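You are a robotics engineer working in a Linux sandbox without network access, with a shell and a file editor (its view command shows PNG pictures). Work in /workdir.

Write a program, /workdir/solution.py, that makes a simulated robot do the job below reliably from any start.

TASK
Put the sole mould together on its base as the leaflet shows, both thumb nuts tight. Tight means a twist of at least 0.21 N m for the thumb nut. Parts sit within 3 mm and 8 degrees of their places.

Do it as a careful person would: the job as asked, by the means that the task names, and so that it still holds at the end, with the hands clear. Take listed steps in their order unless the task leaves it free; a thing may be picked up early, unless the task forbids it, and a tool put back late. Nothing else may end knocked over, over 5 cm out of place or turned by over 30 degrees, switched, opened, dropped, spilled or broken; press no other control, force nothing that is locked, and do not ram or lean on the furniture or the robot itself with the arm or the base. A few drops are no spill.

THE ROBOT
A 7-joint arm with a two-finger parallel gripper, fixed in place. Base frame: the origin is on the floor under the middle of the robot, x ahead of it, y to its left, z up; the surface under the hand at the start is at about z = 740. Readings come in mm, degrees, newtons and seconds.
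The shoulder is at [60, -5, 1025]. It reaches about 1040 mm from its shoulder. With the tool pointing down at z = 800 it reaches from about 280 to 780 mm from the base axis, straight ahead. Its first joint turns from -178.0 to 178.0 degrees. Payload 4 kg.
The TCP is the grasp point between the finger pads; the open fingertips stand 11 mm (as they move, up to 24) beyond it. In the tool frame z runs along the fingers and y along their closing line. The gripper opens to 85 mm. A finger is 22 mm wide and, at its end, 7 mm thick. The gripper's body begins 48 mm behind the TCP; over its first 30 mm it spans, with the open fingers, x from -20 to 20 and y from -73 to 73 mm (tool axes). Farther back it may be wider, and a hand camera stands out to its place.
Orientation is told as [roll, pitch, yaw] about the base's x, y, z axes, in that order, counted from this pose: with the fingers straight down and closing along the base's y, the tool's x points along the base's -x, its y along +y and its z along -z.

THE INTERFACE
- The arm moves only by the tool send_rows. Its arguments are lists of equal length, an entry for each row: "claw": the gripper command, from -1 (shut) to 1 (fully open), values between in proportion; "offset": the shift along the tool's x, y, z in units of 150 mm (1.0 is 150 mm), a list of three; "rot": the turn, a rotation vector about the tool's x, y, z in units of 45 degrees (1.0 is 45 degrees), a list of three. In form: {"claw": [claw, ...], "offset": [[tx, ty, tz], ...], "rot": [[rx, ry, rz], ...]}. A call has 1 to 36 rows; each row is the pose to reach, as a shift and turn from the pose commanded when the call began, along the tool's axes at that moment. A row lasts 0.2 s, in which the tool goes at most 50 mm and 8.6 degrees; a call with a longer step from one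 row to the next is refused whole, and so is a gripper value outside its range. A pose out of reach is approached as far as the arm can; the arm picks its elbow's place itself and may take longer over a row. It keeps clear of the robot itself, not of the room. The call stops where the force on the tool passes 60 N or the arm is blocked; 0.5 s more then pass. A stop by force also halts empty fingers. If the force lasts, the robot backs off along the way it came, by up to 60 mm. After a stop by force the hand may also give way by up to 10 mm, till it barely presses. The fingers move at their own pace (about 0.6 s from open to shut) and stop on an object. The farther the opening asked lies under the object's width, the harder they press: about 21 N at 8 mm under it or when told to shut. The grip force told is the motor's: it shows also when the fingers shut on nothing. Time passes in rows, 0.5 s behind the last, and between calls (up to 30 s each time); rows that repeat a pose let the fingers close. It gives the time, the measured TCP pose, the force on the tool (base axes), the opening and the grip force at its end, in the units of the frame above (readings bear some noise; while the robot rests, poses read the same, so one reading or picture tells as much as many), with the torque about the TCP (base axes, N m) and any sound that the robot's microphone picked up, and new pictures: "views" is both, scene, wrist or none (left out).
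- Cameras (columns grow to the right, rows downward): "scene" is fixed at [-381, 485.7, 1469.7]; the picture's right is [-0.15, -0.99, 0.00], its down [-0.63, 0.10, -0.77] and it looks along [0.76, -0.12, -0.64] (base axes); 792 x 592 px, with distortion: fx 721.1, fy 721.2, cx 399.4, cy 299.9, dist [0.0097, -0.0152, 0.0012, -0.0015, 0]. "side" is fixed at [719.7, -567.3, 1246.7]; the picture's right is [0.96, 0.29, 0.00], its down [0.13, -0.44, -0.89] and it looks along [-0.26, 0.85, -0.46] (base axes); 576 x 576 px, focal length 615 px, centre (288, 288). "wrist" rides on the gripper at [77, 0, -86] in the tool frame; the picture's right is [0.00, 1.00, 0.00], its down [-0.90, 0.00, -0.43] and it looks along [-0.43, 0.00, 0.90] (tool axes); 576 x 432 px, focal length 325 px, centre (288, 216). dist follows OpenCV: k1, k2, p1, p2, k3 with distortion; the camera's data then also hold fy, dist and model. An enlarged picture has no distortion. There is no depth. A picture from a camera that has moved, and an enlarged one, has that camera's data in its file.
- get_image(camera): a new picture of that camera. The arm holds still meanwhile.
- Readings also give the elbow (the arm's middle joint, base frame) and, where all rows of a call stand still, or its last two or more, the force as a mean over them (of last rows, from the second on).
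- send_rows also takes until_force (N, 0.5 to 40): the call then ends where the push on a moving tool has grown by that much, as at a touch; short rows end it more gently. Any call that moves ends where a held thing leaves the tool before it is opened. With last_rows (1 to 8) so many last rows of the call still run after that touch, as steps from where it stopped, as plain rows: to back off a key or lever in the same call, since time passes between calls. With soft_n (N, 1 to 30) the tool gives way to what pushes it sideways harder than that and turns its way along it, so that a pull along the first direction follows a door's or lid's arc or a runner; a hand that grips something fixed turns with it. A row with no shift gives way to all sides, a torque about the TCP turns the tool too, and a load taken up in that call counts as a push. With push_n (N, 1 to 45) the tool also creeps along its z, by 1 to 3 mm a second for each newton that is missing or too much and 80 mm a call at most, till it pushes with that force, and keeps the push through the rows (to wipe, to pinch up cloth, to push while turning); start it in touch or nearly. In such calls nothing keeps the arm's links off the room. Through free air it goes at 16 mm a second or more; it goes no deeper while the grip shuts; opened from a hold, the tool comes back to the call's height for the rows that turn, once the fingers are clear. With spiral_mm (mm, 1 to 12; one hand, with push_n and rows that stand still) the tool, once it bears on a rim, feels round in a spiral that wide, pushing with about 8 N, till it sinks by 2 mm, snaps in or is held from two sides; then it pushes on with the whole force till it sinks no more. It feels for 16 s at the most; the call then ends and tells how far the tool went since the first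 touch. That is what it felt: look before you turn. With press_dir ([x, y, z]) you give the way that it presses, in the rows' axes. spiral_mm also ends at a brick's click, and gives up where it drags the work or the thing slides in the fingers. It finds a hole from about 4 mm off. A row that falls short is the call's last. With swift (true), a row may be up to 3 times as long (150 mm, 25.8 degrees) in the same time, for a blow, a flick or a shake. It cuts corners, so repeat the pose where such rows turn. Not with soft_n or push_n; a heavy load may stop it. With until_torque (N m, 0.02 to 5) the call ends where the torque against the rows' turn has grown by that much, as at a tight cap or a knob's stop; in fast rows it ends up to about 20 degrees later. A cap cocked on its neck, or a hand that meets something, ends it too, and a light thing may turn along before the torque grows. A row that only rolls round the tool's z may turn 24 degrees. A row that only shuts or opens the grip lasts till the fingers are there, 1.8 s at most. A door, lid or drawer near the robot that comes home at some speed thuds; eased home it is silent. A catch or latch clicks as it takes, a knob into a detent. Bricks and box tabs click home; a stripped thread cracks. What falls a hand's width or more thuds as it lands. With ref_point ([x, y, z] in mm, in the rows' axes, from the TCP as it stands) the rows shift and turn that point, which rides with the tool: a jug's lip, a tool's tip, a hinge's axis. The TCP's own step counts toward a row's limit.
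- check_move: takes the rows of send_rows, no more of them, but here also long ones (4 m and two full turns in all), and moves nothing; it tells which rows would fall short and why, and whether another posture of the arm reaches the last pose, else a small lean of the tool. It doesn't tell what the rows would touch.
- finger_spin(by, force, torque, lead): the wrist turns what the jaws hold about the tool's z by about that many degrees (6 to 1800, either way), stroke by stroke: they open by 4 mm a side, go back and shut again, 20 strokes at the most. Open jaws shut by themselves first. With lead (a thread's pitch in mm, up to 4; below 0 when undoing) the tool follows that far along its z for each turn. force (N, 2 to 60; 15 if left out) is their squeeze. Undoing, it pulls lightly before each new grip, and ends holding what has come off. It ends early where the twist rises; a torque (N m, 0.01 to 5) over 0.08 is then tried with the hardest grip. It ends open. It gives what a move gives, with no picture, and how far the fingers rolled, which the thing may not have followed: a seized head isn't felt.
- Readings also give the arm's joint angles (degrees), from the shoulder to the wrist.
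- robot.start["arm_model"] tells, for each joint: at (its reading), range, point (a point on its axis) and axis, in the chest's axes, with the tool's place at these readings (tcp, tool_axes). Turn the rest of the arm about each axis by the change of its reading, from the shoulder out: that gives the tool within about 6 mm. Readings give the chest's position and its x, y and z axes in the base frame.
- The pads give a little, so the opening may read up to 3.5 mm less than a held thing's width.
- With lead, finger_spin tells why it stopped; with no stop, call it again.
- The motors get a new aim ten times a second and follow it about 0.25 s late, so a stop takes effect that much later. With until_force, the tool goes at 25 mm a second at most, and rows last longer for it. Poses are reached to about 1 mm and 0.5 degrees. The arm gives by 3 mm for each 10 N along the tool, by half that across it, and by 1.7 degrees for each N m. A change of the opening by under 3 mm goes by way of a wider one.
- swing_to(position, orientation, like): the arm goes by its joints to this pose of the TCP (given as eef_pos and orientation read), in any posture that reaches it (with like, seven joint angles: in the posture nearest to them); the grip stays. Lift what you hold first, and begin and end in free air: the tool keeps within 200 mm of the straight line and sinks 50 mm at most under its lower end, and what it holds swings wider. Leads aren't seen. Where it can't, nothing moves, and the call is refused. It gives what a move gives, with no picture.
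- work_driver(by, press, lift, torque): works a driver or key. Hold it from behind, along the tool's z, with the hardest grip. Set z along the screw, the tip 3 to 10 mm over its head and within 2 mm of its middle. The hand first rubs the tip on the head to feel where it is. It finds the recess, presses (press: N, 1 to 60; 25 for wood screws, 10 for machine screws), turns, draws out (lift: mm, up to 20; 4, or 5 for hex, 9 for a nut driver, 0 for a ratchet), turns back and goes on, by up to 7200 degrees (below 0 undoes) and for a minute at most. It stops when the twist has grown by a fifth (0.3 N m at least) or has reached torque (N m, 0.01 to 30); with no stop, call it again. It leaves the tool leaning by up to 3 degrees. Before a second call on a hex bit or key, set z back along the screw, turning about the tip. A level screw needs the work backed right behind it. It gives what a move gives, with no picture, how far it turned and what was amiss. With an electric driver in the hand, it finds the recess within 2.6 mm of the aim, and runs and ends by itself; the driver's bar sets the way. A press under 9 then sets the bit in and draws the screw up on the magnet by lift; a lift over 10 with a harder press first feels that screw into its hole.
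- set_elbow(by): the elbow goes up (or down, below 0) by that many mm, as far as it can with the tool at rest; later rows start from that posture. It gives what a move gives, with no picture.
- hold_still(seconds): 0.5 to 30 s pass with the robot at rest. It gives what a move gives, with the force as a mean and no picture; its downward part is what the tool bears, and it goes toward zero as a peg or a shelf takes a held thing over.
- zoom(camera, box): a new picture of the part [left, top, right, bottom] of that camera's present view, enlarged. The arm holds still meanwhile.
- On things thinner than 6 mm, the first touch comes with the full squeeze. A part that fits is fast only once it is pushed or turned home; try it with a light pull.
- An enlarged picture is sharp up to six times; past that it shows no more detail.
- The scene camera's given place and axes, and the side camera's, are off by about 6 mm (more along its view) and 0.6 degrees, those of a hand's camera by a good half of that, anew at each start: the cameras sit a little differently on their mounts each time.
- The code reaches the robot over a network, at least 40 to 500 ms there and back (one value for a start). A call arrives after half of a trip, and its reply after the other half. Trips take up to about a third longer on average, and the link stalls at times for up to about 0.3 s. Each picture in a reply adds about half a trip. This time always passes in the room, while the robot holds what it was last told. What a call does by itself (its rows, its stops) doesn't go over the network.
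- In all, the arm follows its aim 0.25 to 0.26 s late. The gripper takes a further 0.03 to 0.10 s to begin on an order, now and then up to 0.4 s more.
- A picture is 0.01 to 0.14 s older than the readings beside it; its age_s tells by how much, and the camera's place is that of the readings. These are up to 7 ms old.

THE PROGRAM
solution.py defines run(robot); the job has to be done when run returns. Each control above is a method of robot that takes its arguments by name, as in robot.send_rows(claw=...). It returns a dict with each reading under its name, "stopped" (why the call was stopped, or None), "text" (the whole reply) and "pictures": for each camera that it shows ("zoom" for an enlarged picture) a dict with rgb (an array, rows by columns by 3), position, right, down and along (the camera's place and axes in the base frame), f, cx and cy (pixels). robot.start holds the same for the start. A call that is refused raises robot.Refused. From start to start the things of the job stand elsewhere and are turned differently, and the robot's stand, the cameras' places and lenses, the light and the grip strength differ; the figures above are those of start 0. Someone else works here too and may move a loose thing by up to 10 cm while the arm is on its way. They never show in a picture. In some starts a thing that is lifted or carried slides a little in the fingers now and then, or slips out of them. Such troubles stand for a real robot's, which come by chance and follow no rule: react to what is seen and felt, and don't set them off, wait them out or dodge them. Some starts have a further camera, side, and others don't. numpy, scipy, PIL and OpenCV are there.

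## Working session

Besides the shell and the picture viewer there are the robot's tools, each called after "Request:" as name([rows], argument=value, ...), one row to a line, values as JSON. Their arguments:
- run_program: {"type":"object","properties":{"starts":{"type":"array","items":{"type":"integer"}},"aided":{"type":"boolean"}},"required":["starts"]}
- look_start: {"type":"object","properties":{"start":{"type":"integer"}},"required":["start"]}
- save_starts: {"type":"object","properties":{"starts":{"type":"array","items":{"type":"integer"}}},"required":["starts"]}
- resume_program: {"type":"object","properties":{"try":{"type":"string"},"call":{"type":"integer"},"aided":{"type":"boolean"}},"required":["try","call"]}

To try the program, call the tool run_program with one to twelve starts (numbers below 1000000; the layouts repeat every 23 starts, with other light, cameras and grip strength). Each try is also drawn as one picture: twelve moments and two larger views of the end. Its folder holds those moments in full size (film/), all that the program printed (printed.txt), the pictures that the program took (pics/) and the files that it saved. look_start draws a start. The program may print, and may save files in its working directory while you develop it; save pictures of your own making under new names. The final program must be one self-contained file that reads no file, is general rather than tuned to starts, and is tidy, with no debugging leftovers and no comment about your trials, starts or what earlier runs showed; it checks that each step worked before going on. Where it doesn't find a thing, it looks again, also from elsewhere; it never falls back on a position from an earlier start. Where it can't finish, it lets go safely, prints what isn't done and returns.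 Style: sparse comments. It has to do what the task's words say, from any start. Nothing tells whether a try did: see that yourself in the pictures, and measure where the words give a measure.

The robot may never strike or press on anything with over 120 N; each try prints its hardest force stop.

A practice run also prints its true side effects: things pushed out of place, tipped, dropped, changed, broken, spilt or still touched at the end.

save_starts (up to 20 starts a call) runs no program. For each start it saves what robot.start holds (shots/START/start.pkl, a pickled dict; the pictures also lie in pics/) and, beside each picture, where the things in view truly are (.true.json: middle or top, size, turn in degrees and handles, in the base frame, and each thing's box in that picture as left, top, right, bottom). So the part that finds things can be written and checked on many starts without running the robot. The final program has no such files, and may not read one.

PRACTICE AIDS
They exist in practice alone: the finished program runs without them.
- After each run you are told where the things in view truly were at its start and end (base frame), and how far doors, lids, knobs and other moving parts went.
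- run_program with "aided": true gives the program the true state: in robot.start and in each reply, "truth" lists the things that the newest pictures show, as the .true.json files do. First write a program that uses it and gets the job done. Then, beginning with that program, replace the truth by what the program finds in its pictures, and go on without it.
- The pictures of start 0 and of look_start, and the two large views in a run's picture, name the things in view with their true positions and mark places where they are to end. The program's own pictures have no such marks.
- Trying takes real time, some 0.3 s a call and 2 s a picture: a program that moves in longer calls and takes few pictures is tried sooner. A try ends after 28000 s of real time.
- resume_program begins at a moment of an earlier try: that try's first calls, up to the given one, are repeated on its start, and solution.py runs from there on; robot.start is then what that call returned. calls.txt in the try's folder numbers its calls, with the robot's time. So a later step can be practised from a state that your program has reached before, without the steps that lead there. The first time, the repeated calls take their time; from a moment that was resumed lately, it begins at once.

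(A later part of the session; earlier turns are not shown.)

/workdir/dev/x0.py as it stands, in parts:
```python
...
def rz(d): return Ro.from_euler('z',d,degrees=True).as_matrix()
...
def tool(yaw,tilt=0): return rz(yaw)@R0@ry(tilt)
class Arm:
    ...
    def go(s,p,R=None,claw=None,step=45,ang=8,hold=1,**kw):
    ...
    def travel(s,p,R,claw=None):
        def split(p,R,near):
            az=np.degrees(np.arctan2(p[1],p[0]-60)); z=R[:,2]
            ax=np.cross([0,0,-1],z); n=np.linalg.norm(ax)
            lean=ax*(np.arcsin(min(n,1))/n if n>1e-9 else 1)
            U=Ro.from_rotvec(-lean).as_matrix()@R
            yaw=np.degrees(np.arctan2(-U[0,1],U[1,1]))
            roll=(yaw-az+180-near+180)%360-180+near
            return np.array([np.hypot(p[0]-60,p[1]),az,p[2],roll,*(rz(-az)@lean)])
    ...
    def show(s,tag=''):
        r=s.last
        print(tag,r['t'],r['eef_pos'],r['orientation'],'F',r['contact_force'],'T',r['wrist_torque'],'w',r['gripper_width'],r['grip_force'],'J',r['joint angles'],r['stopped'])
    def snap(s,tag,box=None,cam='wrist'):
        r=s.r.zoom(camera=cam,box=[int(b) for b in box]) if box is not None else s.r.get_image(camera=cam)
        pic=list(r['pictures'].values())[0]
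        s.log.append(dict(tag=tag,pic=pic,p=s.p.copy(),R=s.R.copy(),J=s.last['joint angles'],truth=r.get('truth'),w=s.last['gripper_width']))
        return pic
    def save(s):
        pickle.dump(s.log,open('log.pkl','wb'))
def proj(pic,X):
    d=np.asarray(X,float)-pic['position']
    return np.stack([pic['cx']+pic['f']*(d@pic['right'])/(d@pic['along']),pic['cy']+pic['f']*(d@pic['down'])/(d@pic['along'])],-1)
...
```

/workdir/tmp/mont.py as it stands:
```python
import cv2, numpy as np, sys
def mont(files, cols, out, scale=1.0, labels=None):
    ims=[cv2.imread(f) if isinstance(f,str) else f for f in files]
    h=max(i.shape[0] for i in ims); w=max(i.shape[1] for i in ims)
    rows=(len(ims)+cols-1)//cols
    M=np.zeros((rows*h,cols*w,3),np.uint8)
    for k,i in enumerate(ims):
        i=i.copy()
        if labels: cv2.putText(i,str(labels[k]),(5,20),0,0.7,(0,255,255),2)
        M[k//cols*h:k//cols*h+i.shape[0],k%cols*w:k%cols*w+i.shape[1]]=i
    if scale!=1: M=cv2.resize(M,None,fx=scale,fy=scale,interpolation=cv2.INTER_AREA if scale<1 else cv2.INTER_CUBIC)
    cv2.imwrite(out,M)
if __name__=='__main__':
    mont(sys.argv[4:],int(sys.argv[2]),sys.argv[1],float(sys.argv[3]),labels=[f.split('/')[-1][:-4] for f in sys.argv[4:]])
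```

```bash
cd /workdir; grep -v '^\[' runs/004_start0/printed.txt | cut -c1-190 | awk 'NR%2==1'; grep -E '^\[ 7' runs/004_start0/printed.txt; python3 - <<'E'
import pickle,sys
sys.path.insert(0,'tmp')
from mont import *
L=pickle.load(open('runs/004_start0/log.pkl','rb'))
Z=[l for l in L if l['tag'].endswith(' z')]
for i,l in enumerate(L): print(i,l['tag'],l['pic']['f'],l['pic']['rgb'].shape,end='; ')
small=[l for l in Z if l['tag'].split()[0] not in('mould','side','rack','nuts')]
mont([l['pic']['rgb'][...,::-1] for l in small],3,'tmp/a.png',1,[l['tag'] for l in small])
big=[l for l in L if not l['tag'].endswith(' z') and l['tag'].split()[0] in('mould','side','rack','nuts')]
mont([l['pic']['rgb'][...,::-1] for l in big],3,'tmp/b.png',1,[l['tag'] for l in big])
E
```

```text
/workdir/runs/004_start0
toe insert 10.7 [573.6, -48.3, 825.4] [-0.2, 25.3, 174.2] F [-0.7, 0.9, 0.0] T [0.01, -0.02, -0.03] w 85.3 0.1 J [-5.2, 32.8, 0.5, 117.6, -4.5, 4.3, 4.3] None
rack 16.9 [648.0, 33.6, 845.1] [0.0, 25.3, -176.7] F [0.6, 0.2, -0.1] T [0.02, 0.03, 0.01] w 85.3 0.0 J [3.7, 36.6, 0.9, 102.6, -2.1, 15.5, 2.1] None
washer 23.7 [595.1, 56.2, 847.9] [-0.1, 25.6, -174.2] F [0.6, -0.1, -1.2] T [0.02, -0.05, 0.0] w 85.3 0.1 J [6.1, 31.7, 0.4, 112.7, -1.5, 10.0, 1.4] None
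mould lid 30.0 [749.0, 196.8, 864.7] [0.0, 25.8, -164.1] F [0.0, 0.0, 0.2] T [-0.02, 0.0, -0.01] w 85.3 0.1 J [15.6, 48.1, -0.4, 73.1, 0.5, 33.1, -0.3] None
sprue bush 37.6 [461.9, 121.8, 831.9] [0.0, 25.3, -163.1] F [-0.2, 0.1, 0.3] T [0.0, 0.0, 0.0] w 85.3 0.1 J [16.7, 25.0, 0.2, 134.6, 2.3, -4.8, -2.1] None
mould base 43.9 [446.8, 294.9, 908.9] [-0.1, 25.5, -142.3] F [-0.3, 0.2, 0.6] T [0.05, -0.01, 0.0] w 85.3 0.0 J [32.3, 19.9, -5.8, 117.9, 6.1, 16.8, -5.1] None
heel core 55.6 [321.2, 215.3, 855.4] [0.1, 25.3, -140.5] F [0.0, -0.4, -0.1] T [-0.01, 0.0, 0.01] w 85.3 0.0 J [-14.9, 47.2, -85.9, 145.2, 96.2, 54.2, -99.6] None
heel insert 62.4 [563.6, 458.5, 824.4] [-0.2, 25.6, -137.7] F [1.1, -0.4, 1.2] T [-0.01, 0.01, 0.05] w 85.3 0.1 J [10.5, 69.8, -71.4, 82.0, 87.2, 58.2, -52.1] None
ball insert 68.5 [449.5, 487.7, 824.0] [0.0, 25.4, -128.4] F [-0.3, -0.4, -0.6] T [0.02, 0.0, -0.03] w 85.3 0.0 J [15.1, 66.7, -72.0, 94.6, 90.2, 57.2, -60.8] None
side frame 75.1 [350.7, 647.3, 831.2] [-0.1, 25.6, -114.4] F [0.2, 0.1, -0.2] T [-0.02, 0.01, 0.01] w 85.3 0.1 J [36.5, 71.7, -72.9, 74.7, 86.2, 60.6, -47.2] None
waist insert 83.3 [195.5, 334.2, 828.7] [-0.3, 25.4, -112.2] F [0.6, 0.3, -0.7] T [-0.05, -0.01, -0.01] w 85.3 0.2 J [17.7, 54.1, -80.4, 143.6, 103.7, 57.8, -102.0] None
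side frame 89.3 [218.6, 462.7, 832.4] [-0.2, 25.5, -108.8] F [0.2, -1.1, 0.0] T [0.01, -0.02, 0.0] w 85.3 0.1 J [25.8, 58.4, -75.0, 120.8, 96.2, 54.9, -80.6] None
nuts 96.4 [111.2, 468.6, 829.9] [-0.1, 25.3, -96.3] F [-0.1, 0.1, -0.5] T [-0.02, 0.0, 0.01] w 85.3 0.1 J [37.8, 57.8, -75.3, 124.0, 97.4, 55.2, -83.7] None
size plug 103.6 [108.4, 617.6, 830.5] [0.0, 25.5, -94.8] F [0.1, 0.3, 0.4] T [-0.03, 0.0, -0.01] w 85.3 0.1 J [49.1, 65.2, -71.6, 95.5, 89.3, 56.6, -61.7] None
[ 76.81   0.89 -85.99] [-0.43  0.    0.9 ] 6.0486977100372314
[ 76.83   0.77 -86.46] [-0.43  0.    0.9 ] 4.6294331550598145
[ 77.24   0.72 -86.52] [-0.43  0.    0.9 ] 5.020397424697876
[ 76.56   0.75 -86.42] [-0.43  0.    0.9 ] 4.901764392852783
[ 76.33   0.97 -86.36] [-0.43  0.    0.9 ] 5.630932569503784
[ 76.63   0.7  -86.43] [-0.43  0.    0.9 ] 5.783604383468628
[ 76.07   0.69 -86.79] [-0.43  0.    0.9 ] 6.9849278926849365
[ 76.32   0.93 -86.52] [-0.43  0.    0.9 ] 4.866434574127197
[ 76.67   0.43 -86.52] [-0.43  0.    0.9 ] 4.4449357986450195
[ 76.17   0.36 -86.81] [-0.43  0.    0.9 ] 4.497461318969727
[ 76.19   0.27 -86.75] [-0.43  0.    0.9 ] 5.30298113822937
[ 76.18   0.53 -86.69] [-0.43  0.    0.9 ] 4.336941957473755
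[ 76.08  -0.02 -86.53] [-0.43  0.    0.9 ] 4.300406455993652
[ 75.93   0.29 -86.65] [-0.43  0.    0.9 ] 4.579949855804443
0 toe insert 324.9 (432, 576, 3); 1 toe insert z 1011.5 (432, 576, 3); 2 rack 324.9 (432, 576, 3); 3 rack z 850.6 (432, 576, 3); 4 rack z 850.6 (432, 576, 3); 5 rack z 850.6 (432, 576, 3); 6 rack z 850.6 (432, 576, 3); 7 washer 324.9 (432, 576, 3); 8 washer z 1949.3 (432, 576, 3); 9 mould lid 324.9 (432, 576, 3); 10 mould lid z 850.6 (432, 576, 3); 11 mould lid z 850.6 (432, 576, 3); 12 mould lid z 850.6 (432, 576, 3); 13 mould lid z 850.6 (432, 576, 3); 14 sprue bush 324.9 (432, 576, 3); 15 sprue bush z 1949.3 (432, 576, 3); 16 mould base 324.9 (432, 576, 3); 17 mould base z 850.6 (432, 576, 3); 18 mould base z 850.6 (432, 576, 3); 19 mould base z 850.6 (432, 576, 3); 20 mould base z 850.6 (432, 576, 3); 21 heel core 324.9 (432, 576, 3); 22 heel core z 1949.3 (432, 576, 3); 23 heel insert 324.9 (432, 576, 3); 24 heel insert z 1336.6 (432, 576, 3); 25 ball insert 324.9 (432, 576, 3); 26 ball insert z 959.6 (432, 576, 3); 27 side frame 324.9 (432, 576, 3); 28 side frame z 850.6 (432, 576, 3); 29 side frame z 850.6 (432, 576, 3); 30 side frame z 850.6 (432, 576, 3); 31 side frame z 850.6 (432, 576, 3); 32 waist insert 324.9 (432, 576, 3); 33 waist insert z 1162.3 (432, 576, 3); 34 side frame 324.9 (432, 576, 3); 35 side frame z 850.6 (432, 576, 3); 36 side frame z 850.6 (432, 576, 3); 37 side frame z 850.6 (432, 576, 3); 38 side frame z 850.6 (432, 576, 3); 39 nuts 324.9 (432, 576, 3); 40 nuts z 850.6 (432, 576, 3); 41 nuts z 850.6 (432, 576, 3); 42 nuts z 850.6 (432, 576, 3); 43 nuts z 850.6 (432, 576, 3); 44 size plug 324.9 (432, 576, 3); 45 size plug z 1949.3 (432, 576, 3); 
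```

View /workdir/tmp/a.png

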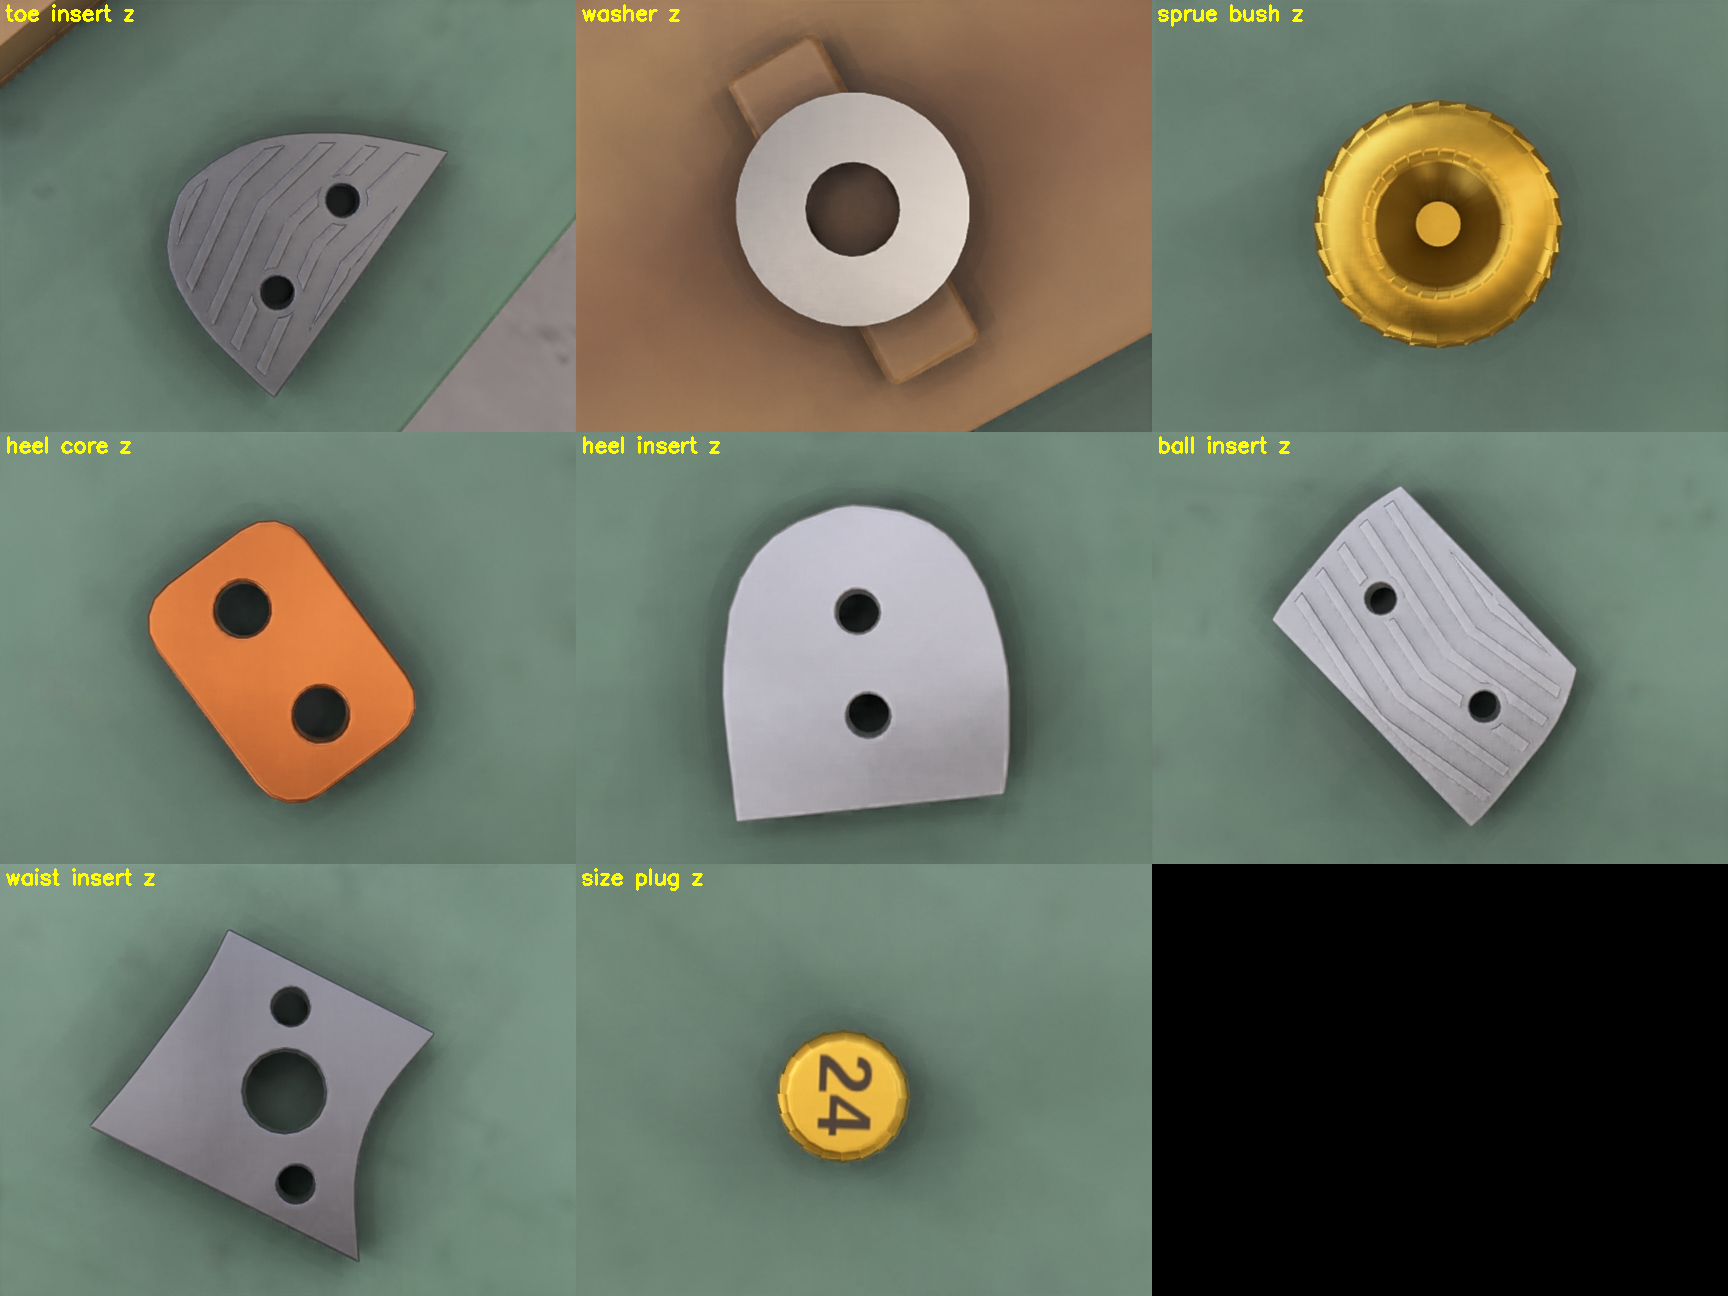

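View /workdir/tmp/b.png

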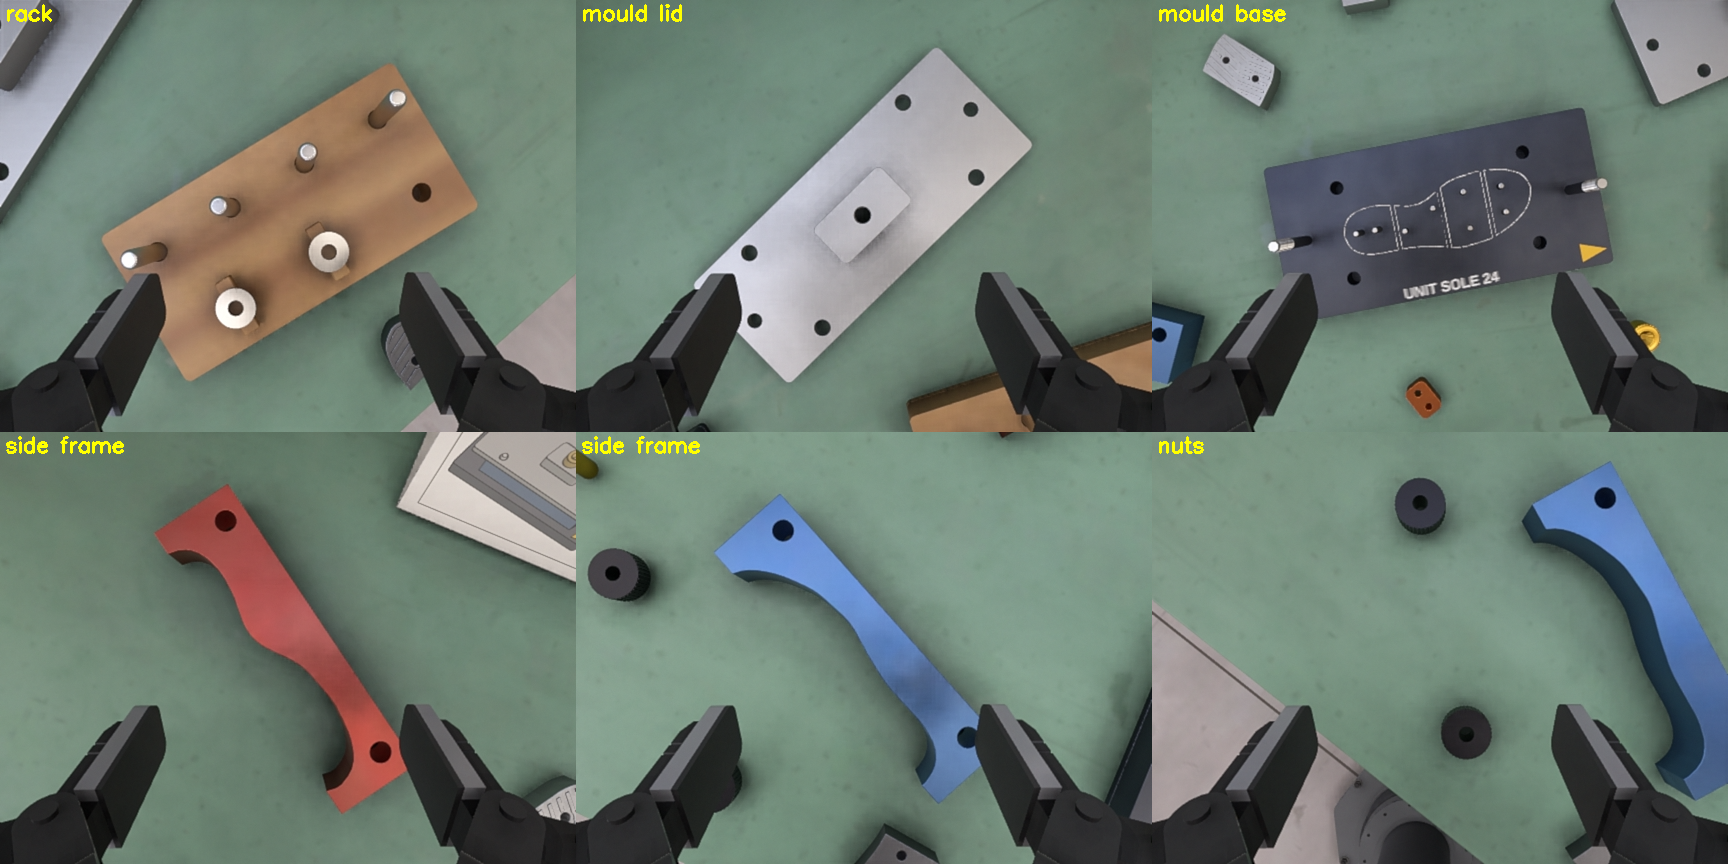

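```bash
cd /workdir; cat > dev/e2.py <<'E'
def ground(pic,uv,z):
    d=pic['along']+pic['right']*(uv[0]-pic['cx'])/pic['f']+pic['down']*(uv[1]-pic['cy'])/pic['f']
    return pic['position']+d*(z-pic['position'][2])/d[2]
def run(robot):
    a=Arm(robot); T=robot.start['truth']
    sc=robot.start['pictures']['scene']
    A=ground(sc,(160,335),740);B=ground(sc,(347,215),740); print(A,B)
    u=(B-A)/np.linalg.norm(B-A); n=np.cross([0,0,1],u)
    c=(A+B)/2+n*60+[0,0,120]
    yaw=np.degrees(np.arctan2(n[1],n[0]))
    R=tool(yaw,-20)
    al=R@[-.4309,0,.9024]
    p=c-al*380-R@[77,0,-86]
    print(p,R)
    a.travel(p,R); a.go(p,R); a.show()
    a.snap('leaf')
    for j in range(3):
        for i in range(4):
            x=288+(i-1.5)*85;y=216+(j-1)*72
            a.snap('leaf z',[x-64,y-48,x+64,y+48])
    c=np.array([472,315,760.]); az=np.degrees(np.arctan2(c[1],c[0]-60))
    a.travel([c[0]-40,c[1]-40,1000],tool(az+180))
    for roll,tilt,dist in ((0,25,200),(0,0,200),(90,0,200),(90,25,200),(-90,25,200),(-90,0,200),(-140,0,250),(140,0,250),(0,-15,250),(45,10,300),(-45,10,300)):
        R=tool(az+180+roll,tilt); al=R@[-.4309,0,.9024]
        p=c-al*dist-R@[77,0,-86]
        p[2]=max(p[2],845)
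        a.travel(p,R); a.go(p,R); a.show()
        pic=a.snap('base')
        e=np.array([np.cos(np.radians(-42)),np.sin(np.radians(-42)),0])
        for k in (-65,65):
            uv=proj(pic,c+k*e); h=80*200/dist*1.3
            uv=np.clip(uv,[h*4/3,h],[576-h*4/3,432-h])
            a.snap('base z',[uv[0]-h*4/3,uv[1]-h,uv[0]+h*4/3,uv[1]+h])
    a.save()
E
cat dev/x0.py dev/e2.py > solution.py
```

```text
(no output)
```

Request:
run_program(starts=[0], aided=true)

```text
start 0: the program ran to its end; ended at 77 s after 72 calls; force stops 0; side effects: none; picture: runs/005_start0/film.png
truly, at the start (base frame, mm): mould base middle [472.0, 315.0, 776.0], turned -42.0 degrees; heel insert middle [589.0, 480.0, 746.0], turned -133.0 degrees; waist insert middle [208.0, 365.0, 746.0], turned -139.0 degrees; ball insert middle [471.0, 513.0, 746.0], turned -175.0 degrees; toe insert middle [609.0, -53.0, 746.0], turned 49.0 degrees; heel core middle [345.0, 234.0, 744.0], turned 76.0 degrees; size plug middle [114.0, 651.0, 750.0], turned -97.0 degrees; guide pin middle [655.0, 107.0, 769.0], turned -56.0 degrees; guide pin middle [683.0, 66.0, 769.0], turned -56.0 degrees; guide pin middle [711.0, 24.0, 769.0], turned -56.0 degrees; guide pin middle [739.0, -17.0, 769.0], turned -56.0 degrees; side frame middle [231.0, 495.0, 752.0], turned 112.0 degrees; side frame middle [364.0, 679.0, 752.0], turned -80.0 degrees; mould lid middle [780.0, 207.0, 752.0], turned 150.0 degrees; sprue bush middle [493.0, 132.0, 753.0], turned 55.0 degrees; washer middle [627.0, 58.0, 769.0], turned -56.0 degrees
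truly, at the end (base frame, mm): mould base middle [472.0, 315.0, 776.0], turned -42.0 degrees; heel insert middle [589.0, 480.0, 746.0], turned -133.0 degrees; waist insert middle [208.0, 365.0, 746.0], turned -139.0 degrees; ball insert middle [471.0, 513.0, 746.0], turned -175.0 degrees; toe insert middle [609.0, -53.0, 746.0], turned 49.0 degrees; heel core middle [345.0, 234.0, 744.0], turned 76.0 degrees; size plug middle [114.0, 651.0, 750.0], turned -97.0 degrees; guide pin middle [655.0, 107.0, 769.0], turned -56.0 degrees; guide pin middle [683.0, 66.0, 769.0], turned -56.0 degrees; guide pin middle [711.0, 24.0, 769.0], turned -56.0 degrees; guide pin middle [739.0, -17.0, 769.0], turned -56.0 degrees; side frame middle [231.0, 495.0, 752.0], turned 112.0 degrees; side frame middle [364.0, 679.0, 752.0], turned -80.0 degrees; mould lid middle [780.0, 207.0, 752.0], turned 150.0 degrees; sprue bush middle [493.0, 132.0, 753.0], turned 55.0 degrees; washer middle [627.0, 58.0, 769.0], turned -56.0 degrees
[459.71 717.06 740.  ] [742.39 408.65 740.  ]
[ 520.42  488.95 1071.75] [[-0.69 -0.68  0.25]
 [-0.63  0.74  0.23]
 [-0.34  0.   -0.94]]
 4.2 [520.6, 489.3, 1071.7] [0.1, -20.0, 42.7] F [-0.3, -0.4, 0.2] T [0.0, -0.01, -0.01] w 85.3 0.0 J [31.4, 41.6, -39.5, 52.1, 31.5, 74.2, 160.4] None
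 17.8 [446.9, 296.0, 848.4] [0.0, 25.1, -142.3] F [-0.7, -0.7, 0.0] T [-0.03, -0.01, 0.03] w 85.3 0.1 J [36.2, 27.5, -1.3, 121.5, 4.2, 6.0, -3.6] None
 21.7 [479.7, 320.6, 854.3] [0.1, -0.2, -142.5] F [0.2, -0.1, -1.0] T [0.06, 0.03, 0.01] w 85.3 0.0 J [36.6, 40.4, -1.2, 84.9, 1.0, 55.0, -0.6] None
 27.3 [466.3, 321.6, 854.6] [-0.1, 0.1, -52.5] F [-0.2, -0.2, 0.9] T [-0.03, 0.0, -0.03] w 85.3 0.1 J [23.2, 42.2, -25.5, 86.5, 20.3, 56.0, 73.2] None
 31.4 [492.0, 289.6, 850.1] [-0.1, 25.3, -52.8] F [-0.1, -0.4, -0.2] T [0.02, 0.06, -0.01] w 85.3 0.2 J [-1.3, 51.7, -39.4, 82.0, 5.9, 58.7, 97.0] None
 39.4 [453.0, 340.6, 850.2] [-0.1, 25.1, 126.9] F [0.5, -0.1, 0.0] T [-0.01, -0.04, 0.05] w 85.3 0.0 J [75.3, 48.8, 37.4, 84.0, -3.0, 58.7, -98.9] None
 43.4 [477.0, 308.0, 853.7] [-0.2, 0.0, 127.5] F [-0.2, -0.4, -0.6] T [0.07, 0.01, -0.01] w 85.3 0.1 J [50.2, 40.3, 23.2, 88.2, -18.1, 55.0, -74.1] None
 47.9 [465.5, 285.9, 899.7] [-0.3, 0.0, 77.0] F [0.4, -0.4, 0.3] T [-0.01, 0.0, 0.01] w 85.3 0.0 J [58.5, 36.5, 37.9, 90.4, -24.4, 61.4, -117.2] None
 59.2 [441.7, 316.8, 900.1] [-0.2, -0.1, -2.6] F [-1.6, 0.2, 0.3] T [0.0, 0.01, 0.02] w 85.3 0.0 J [18.8, 38.1, -34.6, 88.1, 23.7, 61.3, 118.1] None
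 66.0 [523.9, 355.8, 887.3] [0.0, -15.3, -142.4] F [0.7, 0.4, 0.4] T [0.04, 0.01, 0.01] w 85.3 0.0 J [37.7, 58.2, 1.0, 42.8, -0.7, 94.2, 0.6] None
 70.5 [474.2, 334.2, 950.7] [0.2, 9.9, -97.8] F [-0.8, -1.0, 0.6] T [0.0, 0.01, -0.02] w 85.3 0.1 J [26.1, 30.8, -13.5, 84.9, 0.0, 57.8, 44.8] None
 76.1 [491.1, 312.8, 951.2] [0.1, 9.9, 172.2] F [-0.3, 0.3, -0.3] T [0.01, 0.01, -0.01] w 85.3 0.1 J [49.4, 30.3, 14.8, 85.3, -0.4, 58.3, -44.7] None
```

```bash
cd /workdir; python3 - <<'E'
import pickle,sys
sys.path.insert(0,'tmp')
from mont import *
L=pickle.load(open('runs/005_start0/log.pkl','rb'))
mont([l['pic']['rgb'][...,::-1] for l in L if l['tag']=='leaf z'],4,'tmp/a.png',0.85)
Z=[l['pic']['rgb'][...,::-1] for l in L if l['tag']=='base z']
mont([Z[i] for i in (0,1,4,5,16,17)],2,'tmp/b.png',1.1)
E
```

```text
(no output)
```

View /workdir/tmp/a.png

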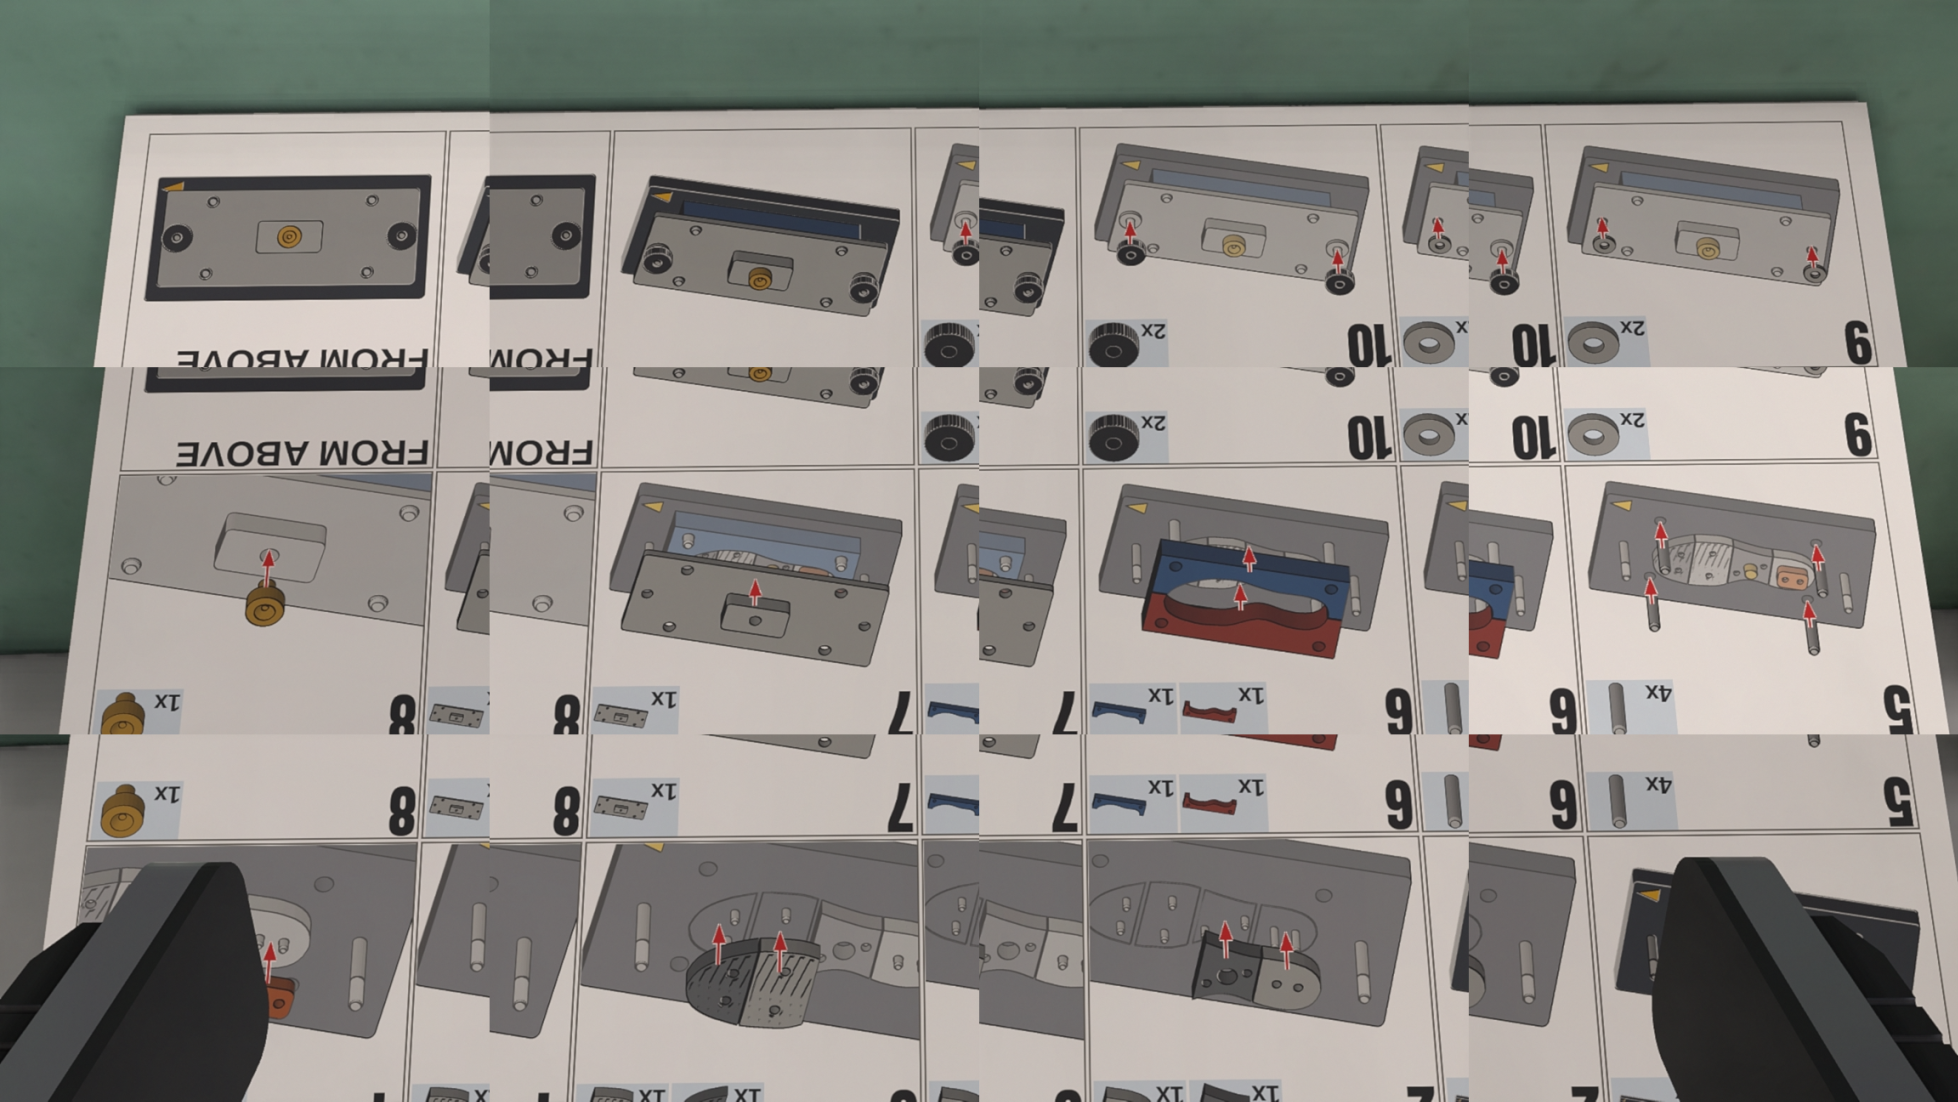

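View /workdir/tmp/b.png

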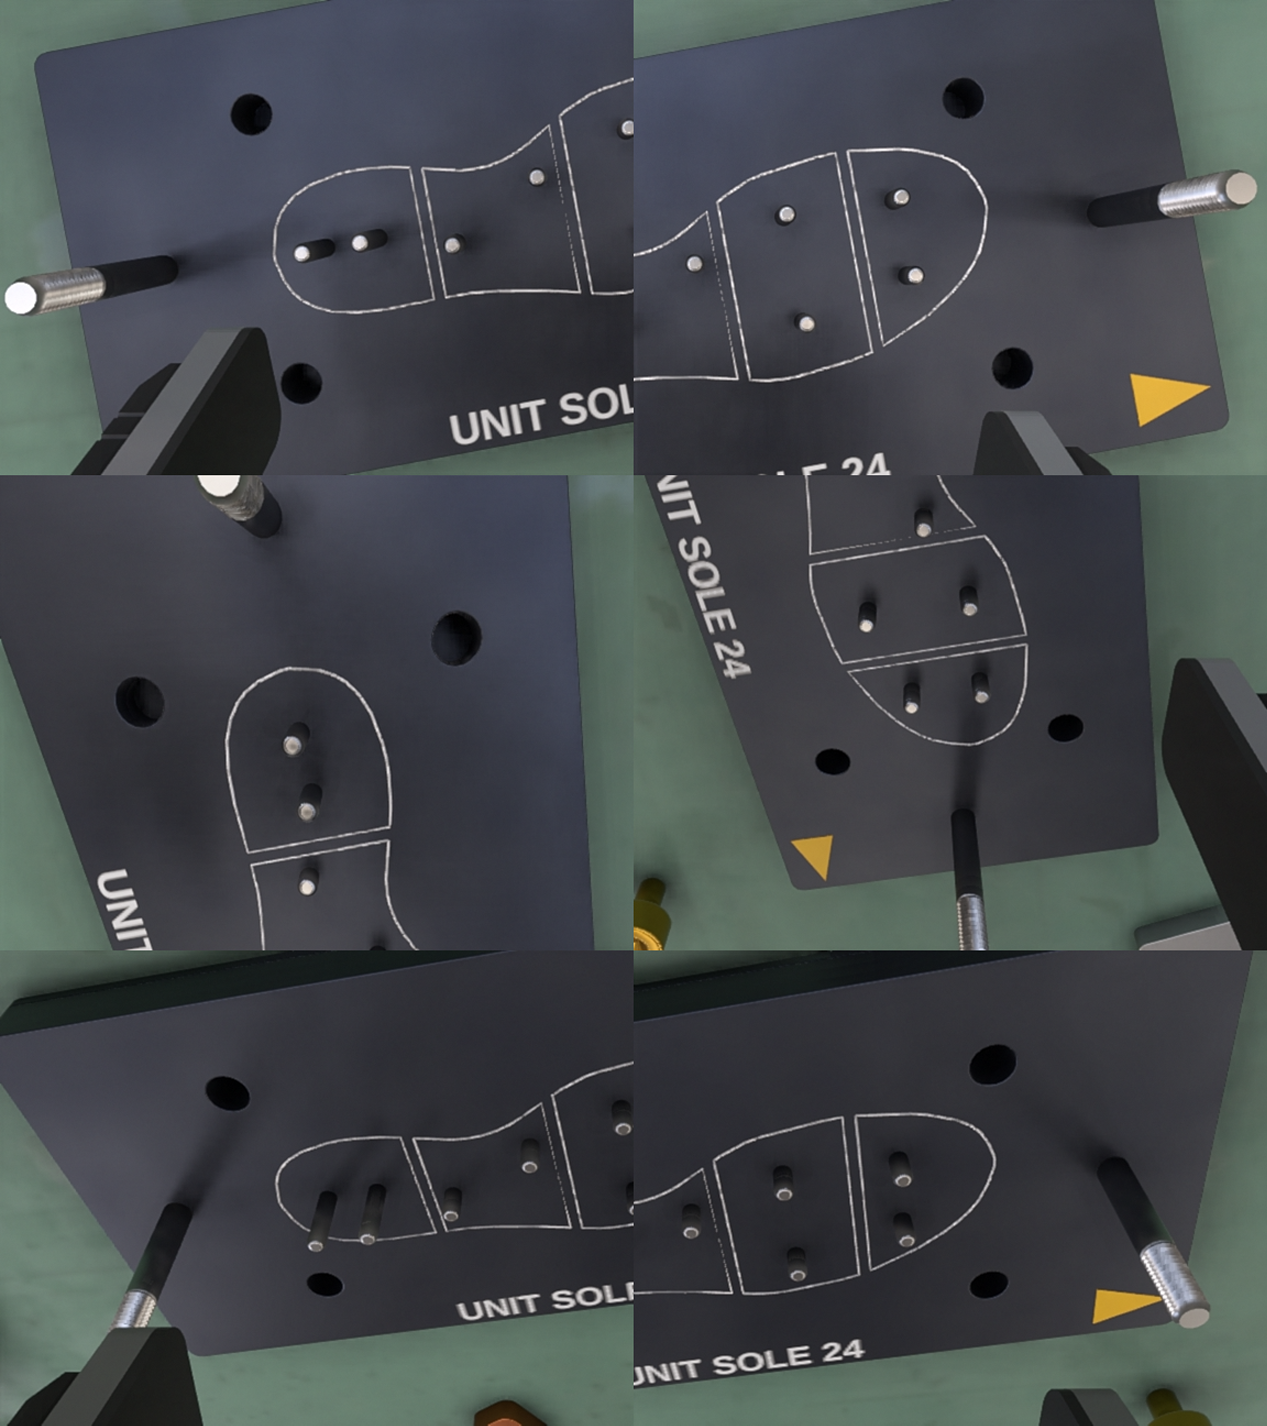

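```bash
cd /workdir; cat > tmp/rect.py <<'E'
import pickle,sys,cv2,numpy as np
sys.path.insert(0,'/workdir/dev'); sys.path.insert(0,'/workdir/tmp')
from x0 import *
from mont import *
def rect(pic,c,yaw,z,hx,hy,s,grid=10):
    xs=np.arange(-hx*s,hx*s)/s; ys=-np.arange(-hy*s,hy*s)/s
    X,Y=np.meshgrid(xs,ys); P=np.stack([X,Y,0*X],-1)@rz(yaw).T+[c[0],c[1],z]
    uv=(proj(pic,P)-0.5).astype(np.float32)
    im=cv2.remap(pic['rgb'][...,::-1],uv[...,0],uv[...,1],cv2.INTER_CUBIC)
    if grid:
        o=im.copy()
        for x in range(-int(hx//grid)*grid,int(hx)+1,grid):
            cv2.line(o,(int((x+hx)*s),0),(int((x+hx)*s),im.shape[0]),(0,255,255) if x else (0,0,255),1)
            if x%(2*grid)==0: cv2.putText(im,str(x),(int((x+hx)*s)+2,12),0,.4,(0,255,255),1)
        for y in range(-int(hy//grid)*grid,int(hy)+1,grid):
            cv2.line(o,(0,int((hy-y)*s)),(im.shape[1],int((hy-y)*s)),(0,255,255) if y else (0,0,255),1)
            if y%(2*grid)==0: cv2.putText(im,str(y),(2,int((hy-y)*s)-2),0,.4,(0,255,255),1)
        im=cv2.addWeighted(im,.75,o,.25,0)
    return im
E
cd tmp; python3 - <<'E'
from rect import *
L=pickle.load(open('../runs/005_start0/log.pkl','rb'))
Z=[l for l in L if l['tag']=='base z']
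ims=[]
for k in (0,6):
    a,b=[rect(Z[k+i]['pic'],(472,315),-42,758,135,70,5) for i in (0,1)]
    a[:,675:]=b[:,675:]; ims.append(a)
mont(ims,1,'a.png')
E
```

```text
(no output)
```

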